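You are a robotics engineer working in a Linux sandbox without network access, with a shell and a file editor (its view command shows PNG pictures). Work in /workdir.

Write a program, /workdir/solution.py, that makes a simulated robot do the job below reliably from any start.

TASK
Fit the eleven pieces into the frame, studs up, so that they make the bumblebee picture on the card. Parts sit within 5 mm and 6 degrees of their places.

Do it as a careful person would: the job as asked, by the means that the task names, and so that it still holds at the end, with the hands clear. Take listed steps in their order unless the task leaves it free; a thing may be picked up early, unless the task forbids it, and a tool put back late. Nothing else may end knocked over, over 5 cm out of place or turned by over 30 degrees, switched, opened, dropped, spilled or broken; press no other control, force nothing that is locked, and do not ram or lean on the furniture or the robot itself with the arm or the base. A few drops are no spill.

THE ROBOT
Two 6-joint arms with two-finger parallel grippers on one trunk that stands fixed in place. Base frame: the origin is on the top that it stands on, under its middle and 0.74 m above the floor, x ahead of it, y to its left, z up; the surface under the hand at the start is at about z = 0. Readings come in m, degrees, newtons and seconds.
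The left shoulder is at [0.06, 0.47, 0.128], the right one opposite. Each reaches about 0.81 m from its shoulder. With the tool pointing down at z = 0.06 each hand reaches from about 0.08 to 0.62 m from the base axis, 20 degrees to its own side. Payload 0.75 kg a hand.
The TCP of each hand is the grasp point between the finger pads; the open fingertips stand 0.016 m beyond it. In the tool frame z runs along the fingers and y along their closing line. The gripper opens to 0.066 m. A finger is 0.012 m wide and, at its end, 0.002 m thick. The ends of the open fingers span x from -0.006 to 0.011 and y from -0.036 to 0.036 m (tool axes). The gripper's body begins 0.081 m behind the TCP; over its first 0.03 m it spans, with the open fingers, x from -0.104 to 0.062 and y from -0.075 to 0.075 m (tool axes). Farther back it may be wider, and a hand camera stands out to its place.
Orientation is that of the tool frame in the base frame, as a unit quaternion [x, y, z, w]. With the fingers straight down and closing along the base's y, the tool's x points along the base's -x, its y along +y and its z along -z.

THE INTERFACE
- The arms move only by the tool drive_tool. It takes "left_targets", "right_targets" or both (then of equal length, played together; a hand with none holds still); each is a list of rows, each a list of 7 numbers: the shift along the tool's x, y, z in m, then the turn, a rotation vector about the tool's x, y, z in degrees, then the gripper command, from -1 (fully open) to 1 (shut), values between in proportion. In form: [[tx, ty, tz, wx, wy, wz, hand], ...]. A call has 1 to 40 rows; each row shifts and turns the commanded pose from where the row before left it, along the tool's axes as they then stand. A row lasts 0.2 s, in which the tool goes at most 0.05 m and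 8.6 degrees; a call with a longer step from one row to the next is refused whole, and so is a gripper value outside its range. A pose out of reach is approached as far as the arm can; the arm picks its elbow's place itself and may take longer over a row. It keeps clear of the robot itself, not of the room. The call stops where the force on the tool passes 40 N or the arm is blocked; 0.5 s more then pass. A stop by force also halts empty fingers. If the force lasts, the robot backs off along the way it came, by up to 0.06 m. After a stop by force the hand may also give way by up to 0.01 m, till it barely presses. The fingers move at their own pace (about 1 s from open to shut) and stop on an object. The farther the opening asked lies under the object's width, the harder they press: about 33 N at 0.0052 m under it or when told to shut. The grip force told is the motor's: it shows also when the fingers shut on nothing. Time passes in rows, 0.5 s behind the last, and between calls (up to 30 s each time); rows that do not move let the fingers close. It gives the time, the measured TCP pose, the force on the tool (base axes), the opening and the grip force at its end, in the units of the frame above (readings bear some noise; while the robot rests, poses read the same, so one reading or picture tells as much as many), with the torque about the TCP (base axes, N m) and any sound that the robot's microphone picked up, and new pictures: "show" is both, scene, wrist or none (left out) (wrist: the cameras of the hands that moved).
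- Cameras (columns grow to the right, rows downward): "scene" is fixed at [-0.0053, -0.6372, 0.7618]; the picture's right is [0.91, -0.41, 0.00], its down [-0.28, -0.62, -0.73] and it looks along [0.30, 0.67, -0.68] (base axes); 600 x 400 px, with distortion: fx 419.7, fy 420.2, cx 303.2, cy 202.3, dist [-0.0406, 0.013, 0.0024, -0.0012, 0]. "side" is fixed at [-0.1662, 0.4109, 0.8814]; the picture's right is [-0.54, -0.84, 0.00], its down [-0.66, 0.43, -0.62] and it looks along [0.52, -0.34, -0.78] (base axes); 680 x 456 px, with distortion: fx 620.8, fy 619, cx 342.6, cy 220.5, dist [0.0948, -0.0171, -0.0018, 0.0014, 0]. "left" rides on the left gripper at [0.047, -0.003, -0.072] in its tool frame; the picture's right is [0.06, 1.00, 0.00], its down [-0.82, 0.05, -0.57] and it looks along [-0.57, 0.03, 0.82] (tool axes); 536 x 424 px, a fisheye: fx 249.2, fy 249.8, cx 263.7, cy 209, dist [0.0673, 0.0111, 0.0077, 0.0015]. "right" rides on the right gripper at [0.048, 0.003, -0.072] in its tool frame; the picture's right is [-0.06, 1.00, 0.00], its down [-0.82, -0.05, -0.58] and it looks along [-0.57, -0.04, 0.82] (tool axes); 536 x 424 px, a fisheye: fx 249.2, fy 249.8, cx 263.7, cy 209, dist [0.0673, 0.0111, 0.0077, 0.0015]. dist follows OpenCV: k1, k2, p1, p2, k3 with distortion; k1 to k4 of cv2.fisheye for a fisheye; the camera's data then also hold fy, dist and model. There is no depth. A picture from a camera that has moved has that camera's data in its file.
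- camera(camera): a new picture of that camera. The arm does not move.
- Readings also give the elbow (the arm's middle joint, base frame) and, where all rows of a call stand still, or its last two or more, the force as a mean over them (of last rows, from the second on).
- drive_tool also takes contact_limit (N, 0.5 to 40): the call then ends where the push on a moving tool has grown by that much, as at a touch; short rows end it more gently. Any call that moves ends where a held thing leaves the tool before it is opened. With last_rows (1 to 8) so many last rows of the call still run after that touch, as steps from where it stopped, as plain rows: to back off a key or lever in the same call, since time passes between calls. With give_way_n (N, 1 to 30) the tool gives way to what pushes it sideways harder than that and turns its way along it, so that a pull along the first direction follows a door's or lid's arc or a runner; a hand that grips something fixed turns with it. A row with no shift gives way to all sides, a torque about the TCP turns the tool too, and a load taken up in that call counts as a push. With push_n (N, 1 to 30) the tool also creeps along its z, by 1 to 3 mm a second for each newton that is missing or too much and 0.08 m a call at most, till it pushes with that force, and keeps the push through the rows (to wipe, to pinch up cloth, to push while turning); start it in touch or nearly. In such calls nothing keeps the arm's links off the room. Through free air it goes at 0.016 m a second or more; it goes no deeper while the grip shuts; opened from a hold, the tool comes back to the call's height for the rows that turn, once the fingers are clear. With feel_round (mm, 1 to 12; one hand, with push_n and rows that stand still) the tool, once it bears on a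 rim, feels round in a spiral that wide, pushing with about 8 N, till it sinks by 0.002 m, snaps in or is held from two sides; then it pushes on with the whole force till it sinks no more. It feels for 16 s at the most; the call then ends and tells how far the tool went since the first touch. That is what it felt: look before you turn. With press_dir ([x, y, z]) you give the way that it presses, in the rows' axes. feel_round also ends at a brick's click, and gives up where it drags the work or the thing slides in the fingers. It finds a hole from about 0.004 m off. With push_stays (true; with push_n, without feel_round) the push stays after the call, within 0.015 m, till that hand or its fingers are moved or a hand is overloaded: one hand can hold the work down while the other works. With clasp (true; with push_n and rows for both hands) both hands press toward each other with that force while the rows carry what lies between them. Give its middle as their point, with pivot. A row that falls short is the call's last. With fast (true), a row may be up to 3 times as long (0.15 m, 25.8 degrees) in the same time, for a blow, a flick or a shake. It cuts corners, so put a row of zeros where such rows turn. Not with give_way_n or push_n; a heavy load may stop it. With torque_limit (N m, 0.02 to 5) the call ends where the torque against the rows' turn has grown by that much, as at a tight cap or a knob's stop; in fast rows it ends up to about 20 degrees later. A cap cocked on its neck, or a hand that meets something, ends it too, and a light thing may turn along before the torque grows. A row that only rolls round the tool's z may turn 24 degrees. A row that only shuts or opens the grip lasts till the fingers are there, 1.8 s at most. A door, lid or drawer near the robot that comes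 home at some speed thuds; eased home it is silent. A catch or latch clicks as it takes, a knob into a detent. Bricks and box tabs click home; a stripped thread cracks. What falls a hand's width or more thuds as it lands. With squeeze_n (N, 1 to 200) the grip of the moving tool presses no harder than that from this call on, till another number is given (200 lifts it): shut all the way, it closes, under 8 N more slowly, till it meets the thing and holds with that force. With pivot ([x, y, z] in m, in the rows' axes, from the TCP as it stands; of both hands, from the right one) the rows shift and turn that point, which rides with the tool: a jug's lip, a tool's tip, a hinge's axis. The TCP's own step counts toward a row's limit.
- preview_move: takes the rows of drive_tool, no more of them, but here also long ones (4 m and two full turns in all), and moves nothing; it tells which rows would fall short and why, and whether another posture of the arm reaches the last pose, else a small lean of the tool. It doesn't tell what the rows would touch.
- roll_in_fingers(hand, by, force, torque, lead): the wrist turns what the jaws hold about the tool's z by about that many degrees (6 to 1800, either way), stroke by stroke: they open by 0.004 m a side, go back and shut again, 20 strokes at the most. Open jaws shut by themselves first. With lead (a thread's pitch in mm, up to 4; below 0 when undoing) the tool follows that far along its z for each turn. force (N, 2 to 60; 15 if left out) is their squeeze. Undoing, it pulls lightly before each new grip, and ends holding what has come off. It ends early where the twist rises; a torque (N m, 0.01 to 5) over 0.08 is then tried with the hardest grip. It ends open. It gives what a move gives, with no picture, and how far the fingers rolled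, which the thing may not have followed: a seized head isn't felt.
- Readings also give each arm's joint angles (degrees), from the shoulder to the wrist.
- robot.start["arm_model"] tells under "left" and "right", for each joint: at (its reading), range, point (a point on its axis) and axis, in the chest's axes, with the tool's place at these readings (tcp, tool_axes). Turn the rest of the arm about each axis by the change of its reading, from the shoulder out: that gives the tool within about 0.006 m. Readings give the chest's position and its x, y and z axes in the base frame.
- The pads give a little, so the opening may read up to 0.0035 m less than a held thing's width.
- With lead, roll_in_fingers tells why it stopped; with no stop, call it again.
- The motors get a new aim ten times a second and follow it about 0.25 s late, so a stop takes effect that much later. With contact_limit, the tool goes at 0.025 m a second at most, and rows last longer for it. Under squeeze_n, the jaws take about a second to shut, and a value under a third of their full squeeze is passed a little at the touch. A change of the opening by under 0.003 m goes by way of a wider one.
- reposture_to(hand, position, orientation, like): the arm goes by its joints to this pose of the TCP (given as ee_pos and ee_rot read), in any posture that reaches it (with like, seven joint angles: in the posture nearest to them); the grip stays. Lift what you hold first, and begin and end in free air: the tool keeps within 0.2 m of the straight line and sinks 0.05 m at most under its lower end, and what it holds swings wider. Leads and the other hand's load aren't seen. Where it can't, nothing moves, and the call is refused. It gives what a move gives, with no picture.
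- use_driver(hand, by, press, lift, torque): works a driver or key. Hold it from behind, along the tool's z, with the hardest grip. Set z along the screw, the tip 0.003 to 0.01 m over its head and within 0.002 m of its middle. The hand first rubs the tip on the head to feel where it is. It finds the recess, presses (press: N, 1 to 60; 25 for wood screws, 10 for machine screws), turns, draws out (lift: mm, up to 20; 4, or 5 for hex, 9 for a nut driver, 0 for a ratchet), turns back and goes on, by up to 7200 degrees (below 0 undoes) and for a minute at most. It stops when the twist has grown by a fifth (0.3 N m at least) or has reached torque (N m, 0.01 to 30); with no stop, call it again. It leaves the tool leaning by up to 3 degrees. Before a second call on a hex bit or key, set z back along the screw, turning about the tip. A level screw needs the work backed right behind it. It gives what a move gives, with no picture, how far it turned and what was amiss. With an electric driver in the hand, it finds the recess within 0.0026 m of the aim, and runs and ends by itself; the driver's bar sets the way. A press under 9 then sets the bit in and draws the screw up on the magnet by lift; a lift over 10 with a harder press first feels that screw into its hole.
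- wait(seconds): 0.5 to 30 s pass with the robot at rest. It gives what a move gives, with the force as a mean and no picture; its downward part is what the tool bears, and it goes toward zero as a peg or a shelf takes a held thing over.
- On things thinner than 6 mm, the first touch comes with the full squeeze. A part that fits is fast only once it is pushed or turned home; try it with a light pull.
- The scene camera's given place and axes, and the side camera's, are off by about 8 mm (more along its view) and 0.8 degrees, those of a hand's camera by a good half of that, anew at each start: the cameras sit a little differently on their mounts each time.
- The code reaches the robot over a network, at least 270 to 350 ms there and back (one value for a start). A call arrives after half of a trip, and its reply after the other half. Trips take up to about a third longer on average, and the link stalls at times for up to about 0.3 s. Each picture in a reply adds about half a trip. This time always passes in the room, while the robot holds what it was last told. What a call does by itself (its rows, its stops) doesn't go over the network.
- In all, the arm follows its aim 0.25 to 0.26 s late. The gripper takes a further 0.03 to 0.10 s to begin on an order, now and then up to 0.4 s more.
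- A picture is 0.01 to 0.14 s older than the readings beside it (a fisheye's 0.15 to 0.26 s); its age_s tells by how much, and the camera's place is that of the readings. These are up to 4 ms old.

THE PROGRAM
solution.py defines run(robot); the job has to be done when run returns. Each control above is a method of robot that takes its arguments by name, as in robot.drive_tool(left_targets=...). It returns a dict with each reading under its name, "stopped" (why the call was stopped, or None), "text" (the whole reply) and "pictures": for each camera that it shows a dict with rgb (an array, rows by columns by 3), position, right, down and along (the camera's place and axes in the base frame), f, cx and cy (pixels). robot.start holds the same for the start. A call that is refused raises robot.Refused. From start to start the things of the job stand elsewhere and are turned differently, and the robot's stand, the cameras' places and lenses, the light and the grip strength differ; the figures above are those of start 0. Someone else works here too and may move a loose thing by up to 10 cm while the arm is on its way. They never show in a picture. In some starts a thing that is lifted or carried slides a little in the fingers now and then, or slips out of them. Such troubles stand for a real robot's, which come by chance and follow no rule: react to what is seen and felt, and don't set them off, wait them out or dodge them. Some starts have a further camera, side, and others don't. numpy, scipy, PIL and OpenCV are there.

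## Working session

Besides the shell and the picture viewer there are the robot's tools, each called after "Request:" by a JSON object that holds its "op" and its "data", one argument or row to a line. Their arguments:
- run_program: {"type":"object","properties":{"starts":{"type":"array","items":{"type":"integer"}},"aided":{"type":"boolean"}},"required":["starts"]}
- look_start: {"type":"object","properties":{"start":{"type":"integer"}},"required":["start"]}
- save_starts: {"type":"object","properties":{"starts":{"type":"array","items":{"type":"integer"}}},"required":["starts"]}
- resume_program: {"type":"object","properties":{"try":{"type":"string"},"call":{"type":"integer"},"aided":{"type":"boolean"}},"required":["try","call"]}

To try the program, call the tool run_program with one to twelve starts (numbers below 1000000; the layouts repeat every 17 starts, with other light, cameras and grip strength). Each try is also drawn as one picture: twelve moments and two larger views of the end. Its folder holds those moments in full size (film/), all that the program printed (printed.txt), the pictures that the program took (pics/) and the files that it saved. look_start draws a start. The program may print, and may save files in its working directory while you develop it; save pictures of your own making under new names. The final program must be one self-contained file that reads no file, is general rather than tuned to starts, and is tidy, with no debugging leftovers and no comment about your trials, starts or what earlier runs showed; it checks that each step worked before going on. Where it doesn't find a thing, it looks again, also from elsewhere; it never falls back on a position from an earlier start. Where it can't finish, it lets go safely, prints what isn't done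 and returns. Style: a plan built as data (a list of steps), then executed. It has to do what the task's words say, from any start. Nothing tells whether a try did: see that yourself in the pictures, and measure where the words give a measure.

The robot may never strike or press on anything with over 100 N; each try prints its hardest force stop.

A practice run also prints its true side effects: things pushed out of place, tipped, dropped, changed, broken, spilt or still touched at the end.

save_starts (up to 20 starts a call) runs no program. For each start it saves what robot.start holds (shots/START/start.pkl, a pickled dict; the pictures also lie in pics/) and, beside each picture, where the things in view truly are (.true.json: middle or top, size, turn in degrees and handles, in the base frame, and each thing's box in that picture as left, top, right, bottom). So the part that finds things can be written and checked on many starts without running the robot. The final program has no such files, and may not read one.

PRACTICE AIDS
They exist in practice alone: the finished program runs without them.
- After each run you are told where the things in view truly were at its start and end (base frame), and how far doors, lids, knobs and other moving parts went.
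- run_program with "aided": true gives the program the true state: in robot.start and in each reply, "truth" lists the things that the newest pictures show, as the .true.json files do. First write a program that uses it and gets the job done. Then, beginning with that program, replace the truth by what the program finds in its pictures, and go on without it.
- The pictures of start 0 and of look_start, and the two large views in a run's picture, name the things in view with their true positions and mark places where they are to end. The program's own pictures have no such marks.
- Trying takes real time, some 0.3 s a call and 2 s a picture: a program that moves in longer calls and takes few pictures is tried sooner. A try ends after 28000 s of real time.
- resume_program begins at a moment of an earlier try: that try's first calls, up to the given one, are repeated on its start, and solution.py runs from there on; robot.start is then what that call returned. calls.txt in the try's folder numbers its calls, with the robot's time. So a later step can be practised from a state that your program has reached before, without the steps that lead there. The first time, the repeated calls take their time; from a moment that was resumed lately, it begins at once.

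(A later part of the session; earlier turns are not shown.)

```bash
cd /workdir && ls && wc -l src/*.py tracer.py && cat src/10_base.py src/20_shapes.py
```

```text
__pycache__
bias.py
build.py
cam0.py
colours.pkl
design.py
dev.py
digest.py
ed.py
ex.py
ex2.py
find0.pkl
find1.pkl
fing0.py
fing1.py
fingdata.pkl
k0.pkl
k1.pkl
keep.pkl
kin0.py
mont.py
o0.txt
o1.txt
old
p.out
pics
replay.py
runs
shots
solution.py
src
start0
t1.pkl
t1.py
t10.py
t11.py
t12.py
t13.py
t14.py
t15.py
t16.py
t17.py
t18.py
t19.py
t2.py
t20.py
t21.py
t22.py
t23.py
t24.py
t25.py
t26.py
t27.py
t28.py
t3.py
t4.py
t5.py
t6.py
t7.py
t8.py
t9.py
tab.py
tracer.py
tumbled.pkl
view
wrap.py
x0.pkl
x1.pkl
   131 src/10_base.py
   197 src/20_shapes.py
   312 src/30_vision.py
   121 src/40_search.py
   221 src/50_arm.py
   220 src/60_scene.py
   266 src/70_plan.py
   334 src/80_job.py
   114 tracer.py
  1916 total
"""Fits the eleven pieces of the bumblebee mosaic into their frame.

The hand cameras do all the measuring: solid models of the pieces and the frame are fitted to the edges in
each picture, which also tells where the hand truly is. Each piece is pinched at its top, sunk beside its
neighbours, slid up to them and let go. Whatever is then not seen in its place is taken up again or nudged.
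"""
import copy
import itertools
from typing import NamedTuple

import cv2
import numpy as np
from scipy.optimize import least_squares
from scipy.spatial.transform import Rotation

# Lengths are in millimetres and angles in radians, unless a name says otherwise.
DEG = np.pi / 180

# ---------------------------------------------------------------- the puzzle

STUDS = """
bbbbbbbbbbbbbbbbbbbyyyyb
bbbbbbwwwbbbwwwbbbyyyyyy
bbbbbwwwwwbwwwwwbbyyyyyy
bkbbbwwwwwbwwwwwbbbyyyyb
bbkbbbwwwwbwwwwbbbbbbbbb
bbbkbbbwwwbwwwbbbbbbbbbb
bbbkkkyykkyykkyybbbbbbbb
bbkkkkyykkyykkyykbbbbbbb
bkkwkkyykkyykkyykkbbbbbb
bkkkkkyykkyykkyykkkkbbbb
bkrrkkyykkyykkyykkbbrrrb
bbkkkkyykkyykkyykbbrryrr
bbbbbkyykkyykkyybbbrryrr
bbbbbbbkbbkbbkbbbbbbrrrb
bwbbbbkbbkbbkbbbbbbbbgbb
wywbbbbbbbbbbbbbgbbgbgbg
gwggbgggbggbgggbgggggggg
gggggggggggggggggggggggg
""".split()
TILING = """
HHCSSLLL
HCCSSGGL
HCCGGGPL
TTTTOOPP
MMBOONPN
MBBBBNNN
""".split()
NAMES = {"H": "hooked", "C": "chunky", "S": "square", "L": "large corner", "G": "long stepped",
         "P": "pronged", "T": "straight", "O": "short stepped", "M": "small corner",
         "B": "branched", "N": "notched"}

PITCH, CELL = 8.0, 24.0
INSET = 0.5                     # a piece's sides stand this far inside its cells
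BODY, STUD, STUD_RADIUS = 16.0, 1.7, 2.4
INNER = np.array([97.1, 73.1])  # half sizes of the frame
OUTER = np.array([112.35, 88.35])
WALL_FOOT, FLOOR, RIM = 6.5, 9.0, 15.5     # heights in the frame as a camera sees them; pieces rest at FLOOR
PLATE = np.array([[-35.2, -86.6], [35.2, -74.3]])
BOARD = np.array([395.0, 160.0])
BOARD_TOP, BOARD_RIM = 9.0, 6.0
CARD_PITCH, CARD_WIDTH, CARD_LENGTH, CARD_MARGIN, CARD_SLOPE = 13.73, 420.0, 302.0, 31.4, 60.3 * DEG

GROUND, BLUE, GREEN, RED, YELLOW, WHITE, BLACK, WOOD, GOLD, LINING, GREY, TABLE, PRINT, BESIDE = range(14)
STUD_COLOURS = np.array([[" bgrywk".index(c) for c in row] for row in STUDS[::-1]]).T


# ---------------------------------------------------------------- poses (single ones or stacks)

X, Y, Z = np.eye(3)


def pose(shift=(0, 0, 0), turn=(0, 0, 0)):
    shift, turn = np.broadcast_arrays(np.array(shift, float), np.array(turn, float))
    matrix = np.zeros(shift.shape[:-1] + (4, 4))
    matrix[..., :3, :3] = Rotation.from_rotvec(turn.reshape(-1, 3).copy()).as_matrix().reshape(shift.shape + (3,))
    matrix[..., :3, 3], matrix[..., 3, 3] = shift, 1
    return matrix


def about(axis, angle):
    return pose(turn=np.multiply.outer(angle, axis))


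def flat(x, y, z, yaw):
    return pose((x, y, z), (0, 0, yaw))


def raised(matrix, height):
    return pose((0, 0, height)) @ matrix


def inverse(matrix):
    return np.linalg.inv(matrix)


def apply(matrix, points):
    shift = matrix[..., :3, 3]
    return np.asarray(points) @ np.swapaxes(matrix[..., :3, :3], -1, -2) + (shift[:, None] if shift.ndim > 1 else shift)


def twist(matrix):
    return np.concatenate([matrix[..., :3, 3], Rotation.from_matrix(matrix[..., :3, :3]).as_rotvec()], -1)


def between(start, end):
    """The shift and turn from one pose to another, in the first one's axes."""
    return twist(inverse(start) @ end)


def turned(start, end):
    return norm(between(start, end)[..., 3:])


def heading(matrix):
    return np.arctan2(matrix[..., 1, 0], matrix[..., 0, 0])


def slant(matrix):
    """How far a pose's z leans from straight up."""
    return np.arccos(np.clip(matrix[..., 2, 2], -1, 1))


def wrap(angle):
    return (angle + np.pi) % (2 * np.pi) - np.pi


def norm(vectors):
    return np.linalg.norm(vectors, axis=-1)


# ---------------------------------------------------------------- solid models

def line_samples(start, end, spacing):
    start, end = np.array(start, float), np.array(end, float)
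    length = norm(end - start)
    count = max(1, int(round(length / spacing)))
    share = (np.arange(count)[:, None] + 0.5) / count
    return np.c_[start + share * (end - start), np.tile((end - start) / length, (count, 1))]


def ring_samples(low, high, z, spacing):
    corners = [(low[0], low[1], z), (high[0], low[1], z), (high[0], high[1], z), (low[0], high[1], z)]
    return np.vstack([line_samples(corners[k - 1], corners[k], spacing) for k in range(4)])


def marks(spots, z, material, weight=1.0):
    return np.stack(np.broadcast_arrays(spots[:, 0], spots[:, 1], z, material, weight), -1)


class Shape:
    """Painted boxes, samples (point, direction) of the edges that may show,
    and marks (point, material, weight) by which it is searched for."""

    patches = ()    # the middles of squares of four bright studs of one colour

    def ready(self, boxes, edges, marks):
        self.boxes, self.edges, self.marks = np.array(boxes, float), np.vstack(edges), np.vstack(marks)
        low, high = self.boxes[:, 0].min(0), self.boxes[:, 1].max(0)
        self.middle, self.radius = (low + high) / 2, norm(high - low) / 2 + STUD

    def cast(self, origin, rays):
        """Depth and material where rays in the shape's own axes first meet it."""
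        rays = np.where(np.abs(rays) < 1e-9, 1e-9, rays)
        depth = np.full(len(rays), np.inf)
        for low, high in self.boxes:
            a, b = ((low - origin) / rays).T, ((high - origin) / rays).T
            near, far = np.minimum(a, b).max(0), np.maximum(a, b).min(0)
            depth = np.where((near < far) & (near > 0), np.minimum(depth, near), depth)
        depth = self.relief(origin, rays, depth)
        material = np.full(len(rays), GROUND)
        hit = np.isfinite(depth)
        material[hit] = self.paint(origin + rays[hit] * depth[hit, None])
        return depth, material

    def relief(self, origin, rays, depth):
        return depth

    def gap(self, points):
        """How far points lie outside the shape along its axes; below 0 inside it."""
        points = points[..., None, :]
        return np.maximum(self.boxes[:, 0] - points, points - self.boxes[:, 1]).max(-1).min(-1)


class PieceShape(Shape):
    """Origin under the middle of the bounding box, x to the picture's right, y to its top."""

    def __init__(self, letter):
        cells = np.array([[c == letter for c in row] for row in TILING[::-1]]).T
        low, high = np.argwhere(cells).min(0), np.argwhere(cells).max(0) + 1
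        self.cells = cells[low[0]:high[0], low[1]:high[1]]
        self.half = (high - low) * CELL / 2
        self.home = np.r_[(low + high - cells.shape) * CELL / 2, FLOOR]
        colours = STUD_COLOURS * np.kron(cells, np.ones((3, 3), int))
        self.colours = np.pad(colours[3 * low[0]:3 * high[0], 3 * low[1]:3 * high[1]], 1)
        self.studs = (np.argwhere(self.colours) - 0.5) * PITCH - self.half
        around = cv2.dilate((self.colours > 0).astype(np.uint8), np.ones((3, 3))) > (self.colours > 0)
        self.ready(list(self.rectangles()), list(self.seams()), [
            marks(self.studs, BODY, self.colours[self.colours > 0]),
            marks((np.argwhere(around) - 0.5) * PITCH - self.half, BODY, BESIDE, 0.6)])
        self.underside = self.edges[(self.edges[:, 2] == 0) & (self.gap(self.edges[:, :3] + Z) > -0.1), :3]
        self.corners = np.array([corner for box in self.boxes for corner in itertools.product(*box.T)])
        self.skin, self.normals = np.hsplit(np.array(list(self.facets())), 2)
        blocks = np.lib.stride_tricks.sliding_window_view(self.colours, (2, 2))
        plain = (np.ptp(blocks, axis=(2, 3)) == 0) & ~np.isin(blocks[..., 0, 0], (GROUND, BLACK))
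        self.patches = np.argwhere(plain) * PITCH - self.half

    def rectangles(self):
        spans = [itertools.combinations(range(n + 1), 2) for n in self.cells.shape]
        full = [(a, c, b, d) for (a, b), (c, d) in itertools.product(*spans) if self.cells[a:b, c:d].all()]
        for box in full:
            if not any(other != box and other[0] <= box[0] and other[1] <= box[1]
                       and other[2] >= box[2] and other[3] >= box[3] for other in full):
                yield [np.r_[np.array(box[:2]) * CELL - self.half + INSET, 0],
                       np.r_[np.array(box[2:]) * CELL - self.half - INSET, BODY]]

    def seams(self):
        solid = self.colours > 0
        for i, j in np.ndindex(solid.shape[0] - 1, solid.shape[1] - 1):
            corner = np.array([i, j]) * PITCH - self.half
            for across, along in ((np.array([1, 0]), np.array([0, 1])), (np.array([0, 1]), np.array([1, 0]))):
                a, b = self.colours[tuple([i, j] + along)], self.colours[i + 1, j + 1]
                if a != b:
                    start = corner + across * INSET * (int(b > 0) - int(a > 0))
                    for z in (BODY, 0):
                        yield line_samples([*start, z], [*(start + along * PITCH), z], PITCH / 3)
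            block = solid[i:i + 2, j:j + 2].astype(int)
            if not block.all() and (block.sum() % 2 or len(np.unique(self.colours[i:i + 2, j:j + 2])) > 2):
                spot = corner + INSET * np.sign([np.diff(block.sum(1))[0], np.diff(block.sum(0))[0]])
                yield line_samples([*spot, 1], [*spot, BODY - 1], 3.5)

    def facets(self):
        """The middles and normals of squares, one stud wide, that cover the piece all round."""
        for stud in self.studs:
            yield from ([*stud, BODY, *Z], [*stud, 0, *-Z])
            for normal, z in itertools.product((X, -X, Y, -Y), (BODY / 4, BODY * 3 / 4)):
                if not self.paint(np.r_[stud, z] + normal[None] * PITCH):
                    yield [*(np.r_[stud, z] + normal * (PITCH / 2 - INSET)), *normal]

    def sides(self):
        """For every outer side of a cell: the middle of its upper edge and the direction into the piece."""
        filled = np.pad(self.cells, 1)
        for cell, inward in itertools.product(np.argwhere(filled), np.array([(1, 0), (-1, 0), (0, 1), (0, -1)])):
            if not filled[tuple(cell - inward)]:
                yield np.r_[(cell - 0.5) * CELL - self.half - inward * (CELL / 2 - INSET), BODY], np.r_[inward, 0]

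    def foot(self, places):
        """The height of the lowest corner."""
        return apply(places, self.corners)[..., 2].min(-1)

    def paint(self, points):
        index = np.floor((points[:, :2] + self.half) / PITCH).astype(int) + 1
        index = np.clip(index, 0, np.array(self.colours.shape) - 1)
        return self.colours[index[:, 0], index[:, 1]]

    def relief(self, origin, rays, depth):
        reach = (BODY + STUD - origin[2]) / rays[:, 2]
        spots = origin + rays * reach[:, None]
        on_stud = norm((spots[:, :2] + self.half) % PITCH - PITCH / 2) < STUD_RADIUS
        return np.where(on_stud & (reach > 0) & (reach < depth) & (self.paint(spots) > 0), reach, depth)


class FrameShape(Shape):
    """Origin under the frame's middle, the name plate toward -y."""

    def __init__(self):
        (a, b), (c, d) = INNER, OUTER
        boxes = [[(-c, -d, 0), (c, -b, RIM)], [(-c, b, 0), (c, d, RIM)], [(-c, -d, 0), (-a, d, RIM)],
                 [(a, -d, 0), (c, d, RIM)], [(-a, -b, 0), (a, b, WALL_FOOT)]]
        rings = ((-INNER, INNER, RIM), (-INNER, INNER, WALL_FOOT), (-OUTER, OUTER, RIM))
        bands = ((INNER - 12, LINING, 0.5), (INNER + 8, WOOD, 1), (OUTER + 14, GROUND, 0.5))
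        plate = ring_samples(PLATE[0] + 4, PLATE[1] - 4, 0, 16)
        self.ready(boxes, [ring_samples(*ring, 4.0) for ring in rings],
                   [marks(plate, RIM, GOLD), marks(-plate, RIM, WOOD),
                    *(marks(ring_samples(-half, half, 0, 20), RIM, *rest) for half, *rest in bands)])

    def paint(self, points):
        return np.where((np.abs(points[:, :2]) < INNER - 1e-3).all(1), LINING, WOOD)


class BoardShape:
    """The grey board under the frame. It is searched for but not fitted."""

    def __init__(self):
        inner = BOARD - BOARD_RIM
        self.marks = np.vstack([marks(ring_samples(-inner - gap, inner + gap, 0, 50), BOARD_TOP, material)
                                for gap, material in ((-20, GREY), (-6, GREY), (6, TABLE), (20, TABLE))])


class CardShape:
    """Origin at the middle of the front foot, x to the picture's right. It is searched for but not fitted."""

    def __init__(self):
        index = np.argwhere(STUD_COLOURS)
        index = index[index[:, 1] % 2 == 0]
        face = np.c_[(index + 0.5 - [12, 0]) * CARD_PITCH + [0, CARD_MARGIN], np.zeros(len(index))]
        points = apply(about(X, CARD_SLOPE), face)
        self.marks = marks(points, points[:, 2], STUD_COLOURS[tuple(index.T)])
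        self.middle, self.radius = points.mean(0), CARD_WIDTH

    def cast(self, origin, rays):
        turn = about(X, CARD_SLOPE)[:3, :3]
        origin, rays = origin @ turn, rays @ turn
        depth = origin[2] / np.maximum(-rays[:, 2], 1e-9)
        x, y, _ = (origin + rays * depth[:, None]).T
        hit = (np.abs(x) < CARD_WIDTH / 2) & (y > 0) & (y < CARD_LENGTH)
        return np.where(hit, depth, np.inf), hit * PRINT

    def gap(self, points):
        x, y, z = np.moveaxis(points, -1, 0)
        ridge = CARD_LENGTH * np.cos(CARD_SLOPE)
        front = z * np.cos(CARD_SLOPE) - y * np.sin(CARD_SLOPE)
        return np.maximum.reduce([np.abs(x) - CARD_WIDTH / 2, front, z - CARD_LENGTH * np.sin(CARD_SLOPE), y - ridge - 50])


def finger_outline(opening, corners, spacing):
    """For each finger, samples along corners that count y outward from its pad."""
    for side in (-1, 1):
        points = ((np.array(corners) + [0, opening / 2, 0]) * [1, side, 1])[::side]
        yield np.vstack([line_samples(a, b, spacing) for a, b in zip(points, points[1:])])


# How a finger shows to its own hand's camera, from the middle of its tip: the sharp part, and all that it hides.
FINGER_EDGE = [(9.7, 15.9, -27.9), (5.1, 1.3, 0), (5, 0, 0), (-5.05, 0, 0), (-13.3, 2.2, -23)]
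FINGER_COVER = [(-40, 200, -97), (60, 200, -60), (19, 70, -55), (16, 34, -52), (12.5, 23.5, -42), *FINGER_EDGE,
                (-33, 5.5, -80), (-40, 5.5, -97)]
```

```bash
cd /workdir && cat src/30_vision.py
```

```text
# ---------------------------------------------------------------- pictures

# Colour classes in (log brightness, log red/green, log blue/green): means, spreads and the three correlations.
COLOUR_CLASSES = [
    ((5.16, 0.02, -0.06), (0.23, 0.028, 0.037), (-0.2, 0.2, -0.2)),
    ((5.27, 0.11, -0.22), (0.16, 0.030, 0.038), (-0.2, 0.2, -0.3)),
    ((4.78, -0.46, 0.28), (0.26, 0.090, 0.049), (0.0, -0.1, -0.6)),
    ((4.50, -0.57, -0.49), (0.28, 0.126, 0.093), (0.2, 0.4, 0.7)),
    ((4.51, 0.89, -0.08), (0.25, 0.164, 0.077), (-0.4, 0.3, -0.3)),
    ((4.80, 0.25, -1.37), (0.28, 0.062, 0.395), (-0.7, 0.7, -0.6)),
    ((4.02, -0.01, -0.05), (0.28, 0.072, 0.095), (0.0, 0.1, -0.7)),
    ((4.60, 0.26, -0.30), (0.26, 0.053, 0.071), (-0.1, 0.2, -0.7)),
]
WOOD_REDNESS = 0.17      # shadows on the lining stay below this
SMOOTH = 0.022           # the brightness varies less than this on a face without studs
# The materials that each colour class may be.
MEANINGS = [(GROUND, WHITE, LINING, GREY), (GROUND, LINING, TABLE, GOLD), (BLUE,), (GREEN,), (RED,), (YELLOW, GOLD),
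            (BLACK, LINING), (WOOD,)]
LOOKS = np.array([[material in (*meaning, PRINT) for material in range(BESIDE)] for meaning in MEANINGS], np.float32)


def colour_features(rgb):
    logs = np.log(rgb + 12.0)
    return np.stack([logs.mean(-1), logs[..., 0] - logs[..., 1], logs[..., 2] - logs[..., 1]], -1)


def class_shares(features):
    scores = []
    for mean, spread, (a, b, c) in COLOUR_CLASSES:
        whitener = np.linalg.cholesky(np.linalg.inv(np.outer(spread, spread) * [[1, a, b], [a, 1, c], [b, c, 1]]))
        white = (features - np.float32(mean)) @ whitener.astype(np.float32)
        scores.append((1 + (white * white).sum(-1) / 8) ** -5.5 * float(np.linalg.det(whitener)))
    scores[-1] *= features[..., 1] > WOOD_REDNESS
    scores = np.stack(scores, -1)
    return scores / scores.sum(-1, keepdims=True)


def lookup(image, pixels):
    """Interpolated image values at an array of (column, row) places."""
    places = pixels.reshape(-1, pixels.shape[-2], 2).astype(np.float32)
    layers = image.reshape(*image.shape[:2], -1)
    parts = [cv2.remap(layers[..., k:k + 4], places, None, cv2.INTER_LINEAR, borderMode=cv2.BORDER_REPLICATE)
             for k in range(0, layers.shape[2], 4)]
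    return np.concatenate([p.reshape(*pixels.shape[:-1], -1) for p in parts], -1)


class Picture:
    """A picture of a hand camera, with the arm's joint readings and the fingers' opening at that time."""

    def __init__(self, data, read, opening):
        self.data, self.read, self.opening = data, read, opening
        self.rgb = data["rgb"].astype(np.float32)
        rows, columns = np.indices(self.rgb.shape[:2])
        self.offsets = np.dstack([(columns - data["cx"]) / data["f"], (rows - data["cy"]) / data["fy"]])
        self.clear = np.pad(norm(self.offsets)[3:-3, 3:-3] < 1.1, 3).astype(np.uint8)
        self.eye = self.shares = self.depth = self.gains = None

    def classify(self):
        """Tells for each pixel in plain view how well it suits every material."""
        features = colour_features(cv2.GaussianBlur(self.rgb, (0, 0), 0.7))
        sample, tint = features[self.clear > 0][::50], np.zeros(3, np.float32)
        for _ in range(3):
            pale = class_shares(sample - tint)[:, :2]
            usual = np.float32([mean for mean, *_ in COLOUR_CLASSES[:2]])
            tint = (pale.sum(1) @ sample - pale.sum(0) @ usual) / (pale.sum() + 20)
        self.shares = class_shares(features - tint) * self.clear[..., None] @ LOOKS

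    def lens(self, angle):
        return angle * np.polyval([*self.data["dist"][::-1], 1], angle * angle)

    def project(self, points):
        radius = np.hypot(points[..., 0], points[..., 1]) + 1e-9
        scale = self.lens(np.minimum(np.arctan2(radius, points[..., 2]), 1.5)) / radius
        return points[..., :2] * scale[..., None] * [self.data["f"], self.data["fy"]] + [self.data["cx"], self.data["cy"]]

    def rays(self):
        angles, radius = np.linspace(0, 1.5, 300), norm(self.offsets) + 1e-9
        angle = np.interp(radius, self.lens(angles), angles)
        return np.dstack([self.offsets * (np.sin(angle) / radius)[..., None], np.cos(angle)]).reshape(-1, 3)

    def without(self, bodies):
        """A copy in which all that these bodies account for passes as ground. It also tells for each pixel how
        far away they are, and what is gained if a piece of some colour lies there."""
        places = [inverse(self.eye) @ body.world() for body in bodies]
        depth, _, material = (a.reshape(*self.clear.shape, 1) for a in cast(bodies, places, self.rays()))
        suits = np.take_along_axis(self.shares, material, 2)
        explained = suits * (material != GROUND)
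        rest = copy.copy(self)
        rest.shares = self.shares * (1 - explained / 2)
        rest.shares[..., :1] = np.maximum(self.shares[..., :1], explained)
        rest.depth, rest.gains = depth[..., 0], (self.shares * (2 - suits) - 1) * self.clear[..., None]
        return rest

    def hide(self, outline):
        """Takes what lies behind an outline, given in the camera's axes, out of plain view."""
        polygon = np.rint(self.project(outline)).astype(np.int32)
        cv2.fillPoly(self.clear, [polygon], 0)
        cv2.polylines(self.clear, [polygon], True, 0, 4)

    def index(self, pixels):
        return np.clip(np.rint(pixels), 0, np.array(self.clear.shape[::-1]) - 1).astype(int)

    def sees(self, pixels):
        index = self.index(pixels)
        return self.clear[index[..., 1], index[..., 0]] > 0

    def agreement(self, marks, place):
        """How well the colours suit marks at a pose: 1 if all are in view and right, -1 if all are wrong."""
        pixels = self.project(apply(inverse(self.eye) @ place, marks[:, :3]))
        below = self.project(apply(inverse(self.eye) @ place, marks[:, :3] - BODY * Z))
        material, beside = marks[:, 3].astype(int), marks[:, 3] == BESIDE
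        suits = lookup(self.shares, pixels)[np.arange(len(marks)), np.where(beside, GROUND, material)]
        suits = np.maximum(suits, beside * lookup(self.shares, below)[:, GROUND])
        return np.average((2 * suits - 1) * self.sees(pixels), weights=marks[:, 4])

    def edge_geometry(self, points, tangents):
        """Pixels of edge points, the edges' normals, and how a point's shift moves it along the normal."""
        pixels = self.project(points)
        slopes = np.stack([self.project(points + 0.01 * axis) - pixels for axis in np.eye(3)], -1) / 0.01
        run = np.einsum("nij,nj->ni", slopes, tangents)
        normals = np.c_[-run[:, 1], run[:, 0]] / (norm(run)[:, None] + 1e-9)
        gradients = np.einsum("ni,nij->nj", normals, slopes)
        return pixels, normals, gradients, norm(run) / (norm(gradients) + 1e-9)

    def step_offsets(self, pixels, normals, shaded=0):
        """Where the colour steps along each normal, in pixels, and how sure that is. Brightness counts little,
        and not at all on a side marked as shaded (-1 before the edge, 1 after it)."""
        steps = np.linspace(-3.5, 3.5, 15)
        line = pixels[:, None] + normals[:, None] * steps[:, None]
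        aside = np.c_[normals[:, 1], -normals[:, 0]][:, None]
        colours = sum(lookup(self.rgb, line + aside * k) for k in (-1, 0, 1)) / 3
        before, after = colours[:, :3].mean(1), colours[:, -3:].mean(1)
        middle, jump = (before + after) / 2, after - before
        shaded = np.reshape(shaded, (-1, 1))
        shade = np.where(shaded, middle + shaded * jump / 2, 0.12 * middle)
        axis = jump - shade * ((shade * jump).sum(1) / (25 + (shade * shade).sum(1)))[:, None]
        contrast = np.maximum((axis * jump).sum(1), 1e-6)
        share = np.einsum("nsc,nc->ns", colours - middle[:, None], axis) / contrast[:, None]
        rising = (share[:, :-1] < 0) & (share[:, 1:] >= 0)
        k, rows = rising.argmax(1), np.arange(len(pixels))
        rise = np.maximum(share[rows, k + 1] - share[rows, k], 1e-6)
        offsets = steps[k] - 0.5 * share[rows, k] / rise
        sure = (rising.sum(1) == 1) & (np.abs(offsets) < 2.2) & (contrast > np.where(shaded[:, 0], 60, 150)) & (rise > 0.08)
        return offsets, np.where(sure, 1 / np.sqrt(0.3 ** 2 + 100 / contrast), 0)

    def class_offsets(self, pixels, normals, first, second, reach):
        """Where one colour class gives way to the other along each normal, within reach."""
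        steps = np.arange(-reach - 4, reach + 5)
        shares = lookup(self.shares, pixels[:, None] + normals[:, None] * steps[:, None])
        rows = np.arange(len(pixels))
        a, b = (np.cumsum(shares[rows, :, c], 1) for c in (first, second))
        score = np.minimum(a[:, 3:-5] - a[:, :-8], b[:, 8:] - b[:, 5:-3]) / 3
        score += 0.1 * ((a - b)[:, 3:-5] + (a - b)[:, 4:-4] - (a - b)[:, :-8] - (a - b)[:, 8:]) / 7
        best = (score - 0.3 * np.abs(steps[4:-4]) / reach).argmax(1)
        sure = (score[rows, best] > 0.4) & ((LOOKS.T @ LOOKS)[first, second] == 0)
        return steps[4:-4][best].astype(float), np.where(sure, 1 / (1 + 0.1 * reach), 0)


# ---------------------------------------------------------------- fitting models to a picture

def doubt(shift, height, tilt_deg, yaw_deg):
    return np.array([shift, shift, height, tilt_deg * DEG, tilt_deg * DEG, yaw_deg * DEG])


class Body:
    """A shape (or a camera) with a pose in its parent's axes, and how far that pose is in doubt, if at all."""

    def __init__(self, shape, place=None, doubt=None, parent=None, name=""):
        self.shape, self.place, self.doubt, self.parent, self.name = shape, place, doubt, parent, name
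        self.covariance = None

    def chain(self):
        return [self] + (self.parent.chain() if self.parent else [])

    def world(self):
        return self.parent.world() @ self.place if self.parent else self.place

    def attach(self, parent, doubt):
        self.place = inverse(parent.world()) @ self.world() if parent else self.world()
        self.parent, self.doubt = parent, doubt

    def stiffness(self, change):
        """How hard a pose holds against a change. A thing that was moved lets go of its old pose."""
        if self.doubt.ndim == 2:
            return np.linalg.inv(self.doubt)
        return np.diag(1 / (self.doubt ** 2 + change ** 2 / 6))


def cast(bodies, places, rays):
    """Depth, body number and material that rays from the camera meet first."""
    depth, owner, material = np.full(len(rays), np.inf), np.full(len(rays), -1), np.full(len(rays), GROUND)
    for number, (body, place) in enumerate(zip(bodies, places)):
        middle = apply(place, body.shape.middle)
        near = np.flatnonzero(middle @ middle - (rays @ middle) ** 2 < body.shape.radius ** 2)
        if len(near):
            reach, paint = body.shape.cast(inverse(place)[:3, 3], rays[near] @ place[:3, :3])
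            first = reach < depth[near]
            depth[near[first]], owner[near[first]], material[near[first]] = reach[first], number, paint[first]
    return depth, owner, material


def wrong_face(picture, camera, bodies, body):
    """Whether the picture plainly shows a smooth face where a piece should have studs, or the reverse."""
    if not len(body.shape.patches):
        return False
    places = [inverse(camera.world()) @ other.world() for other in bodies]
    place = places[bodies.index(body)]
    studded = inverse(place)[2, 3] > BODY
    window = np.insert(np.mgrid[-4:4.1, -4:4.1].reshape(2, -1).T, 2, studded * (BODY + STUD / 2), 1)
    points = apply(place, np.insert(body.shape.patches, 2, 0, 1)[:, None] + window)
    pixels, distance = picture.project(points), norm(points.mean(1))
    rays = points.mean(1) / distance[:, None]
    plain = picture.sees(pixels).all(1) & (np.abs(rays @ place[:3, 2]) > 0.55) & (distance < 250)
    plain &= cast(bodies, places, rays)[0] > distance - 4
    spreads = np.log(lookup(picture.rgb, pixels).mean(-1) + 12).std(1)[plain]
    return len(spreads) > 1 and (np.median(spreads) < SMOOTH if studded else np.median(spreads) > 2 * SMOOTH)


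def find_edges(picture, camera, bodies, reach):
    """Pairs each cleanly visible edge sample with its place in the picture."""
    view = inverse(camera.world())
    places = [view @ body.world() for body in bodies]
    local = np.vstack([body.shape.edges for body in bodies])
    owner = np.concatenate([np.full(len(body.shape.edges), k) for k, body in enumerate(bodies)])
    points = np.vstack([apply(p, b.shape.edges[:, :3]) for p, b in zip(places, bodies)])
    tangents = np.vstack([b.shape.edges[:, 3:] @ p[:3, :3].T for p, b in zip(places, bodies)])
    pixels, normals, gradients, broadside = picture.edge_geometry(points, tangents)
    keep = np.flatnonzero(picture.sees(pixels + 4 * normals) & picture.sees(pixels - 4 * normals) & (broadside > 0.3))
    sideways = gradients[keep] / norm(gradients[keep])[:, None] ** 2
    rays = points[keep, None] + sideways[:, None] * np.array([-3, -1.5, -0.3, 0.3, 1.5, 3])[:, None]
    depth, seen, material = (a.reshape(-1, 6) for a in cast(bodies, places, (rays / norm(rays)[..., None]).reshape(-1, 3)))
    own = ((seen[:, 2:4] == owner[keep, None]) & (np.abs(depth[:, 2:4] - norm(points[keep])[:, None]) < 2)).any(1)
    clean = own & (material[:, :3] == material[:, 2:3]).all(1) & (material[:, 3:] == material[:, 3:4]).all(1)
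    clean &= material[:, 2] != material[:, 3]
    keep, material = keep[clean], material[clean]
    if not len(keep):
        return None
    if reach:
        offsets, weights = picture.class_offsets(pixels[keep], normals[keep], material[:, 2], material[:, 3], reach)
    else:
        by_rim = np.isin(material[:, 2:4], (GROUND, LINING)) & (material[:, 3:1:-1] == WOOD)
        offsets, weights = picture.step_offsets(pixels[keep], normals[keep], by_rim @ [-1, 1])
    return {"owner": owner[keep], "local": local[keep, :3], "normals": normals[keep], "weights": weights,
            "pixels": pixels[keep] + normals[keep] * offsets[:, None], "gradients": gradients[keep]}


def fit(picture, camera, bodies, beliefs, reaches, starts=()):
    """Moves the bodies that have a believed pose, as far as its doubt lets them, till the models lie on the
    picture's edges. Gives for each model how many of its edge samples should show and how many were met."""
    free = list(beliefs)
    for body, place in starts:
        body.place = place
    counts = np.zeros((len(bodies), 2), int)
    for reach in reaches:
        edges = find_edges(picture, camera, bodies, reach)
        if edges is None:
            break
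        signs = np.array([[(f in b.chain()) - (f in camera.chain()) for f in free] for b in bodies])[edges["owner"]]
        for softness in (3, 1.5, 1):
            eye = camera.world()
            places = np.array([body.world() for body in bodies])[edges["owner"]]
            points = np.einsum("nij,nj->ni", places[:, :3, :3], edges["local"]) + places[:, :3, 3]
            misses = ((edges["pixels"] - picture.project(apply(inverse(eye), points))) * edges["normals"]).sum(1)
            gradients = edges["gradients"] @ eye[:3, :3].T
            columns = []
            for k, body in enumerate(free):
                place = body.world()
                lever = np.cross(points - place[:3, 3], gradients)
                columns.append(np.c_[gradients @ place[:3, :3], lever @ place[:3, :3]] * signs[:, k:k + 1])
            slopes = np.hstack(columns)
            scale = softness * (0.5 + 0.25 * reach)
            weights = 0.3 * edges["weights"] ** 2 / (1 + (misses / scale) ** 2) ** 2
            normal, pull = slopes.T @ (slopes * weights[:, None]), slopes.T @ (weights * misses)
            for k, body in enumerate(free):
                part, back = slice(6 * k, 6 * k + 6), between(body.place, beliefs[body])
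                normal[part, part] += body.stiffness(back)
                pull[part] += body.stiffness(back) @ back
            for body, step in zip(free, np.linalg.solve(normal, pull).reshape(-1, 6)):
                body.place = body.place @ pose(step[:3], step[3:])
        met = (edges["weights"] > 0) & (np.abs(misses) < 1.0)
        counts = np.stack([np.bincount(edges["owner"], w, len(bodies)) for w in (np.ones(len(met)), met)], 1)
        covariance = np.linalg.inv(normal)
        for k, body in enumerate(free):
            body.covariance = covariance[6 * k:6 * k + 6, 6 * k:6 * k + 6]
    return counts


def fit_mount(pictures, mount):
    """Where a hand's camera truly sits, from the outline of the fingers in pictures with various backgrounds,
    and what share of that outline was met."""
    blend = copy.copy(pictures[0])
    blend.rgb = np.mean([picture.rgb for picture in pictures], 0)
    samples = np.vstack(list(finger_outline(blend.opening, FINGER_EDGE, 1.5)))
    given, brightness = mount, np.log(blend.rgb.max(2) + 10)
    for stage in range(6):
        points, tangents = apply(inverse(mount), samples[:, :3]), samples[:, 3:] @ mount[:3, :3]
        pixels, normals, gradients, _ = blend.edge_geometry(points, tangents)
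        if stage == 0:
            shifts = np.mgrid[-16:17, -16:17, -36:37:3].reshape(3, -1).T
            tried = blend.project(points - shifts[:, None])
            contrast = lookup(brightness, tried + 3 * normals) - lookup(brightness, tried - 3 * normals)
            mount = mount @ pose(shifts[np.minimum(contrast, 0.7).sum((1, 2)).argmax()])
            continue
        offsets, weights = blend.step_offsets(pixels, normals)
        weights = weights / np.hypot(1, offsets * stage / 3)
        trust = 1 / np.array([3, 3, 7, 0.4 * DEG, 0.4 * DEG, 0.4 * DEG])
        slopes = np.vstack([-np.c_[gradients, np.cross(points, gradients)] * weights[:, None], np.diag(trust)])
        step = np.linalg.lstsq(slopes, np.r_[offsets * weights, between(mount, given) * trust], rcond=None)[0]
        mount = mount @ pose(step[:3], step[3:])
    return mount, np.mean((weights > 0) & (np.abs(offsets) < 0.7))
```

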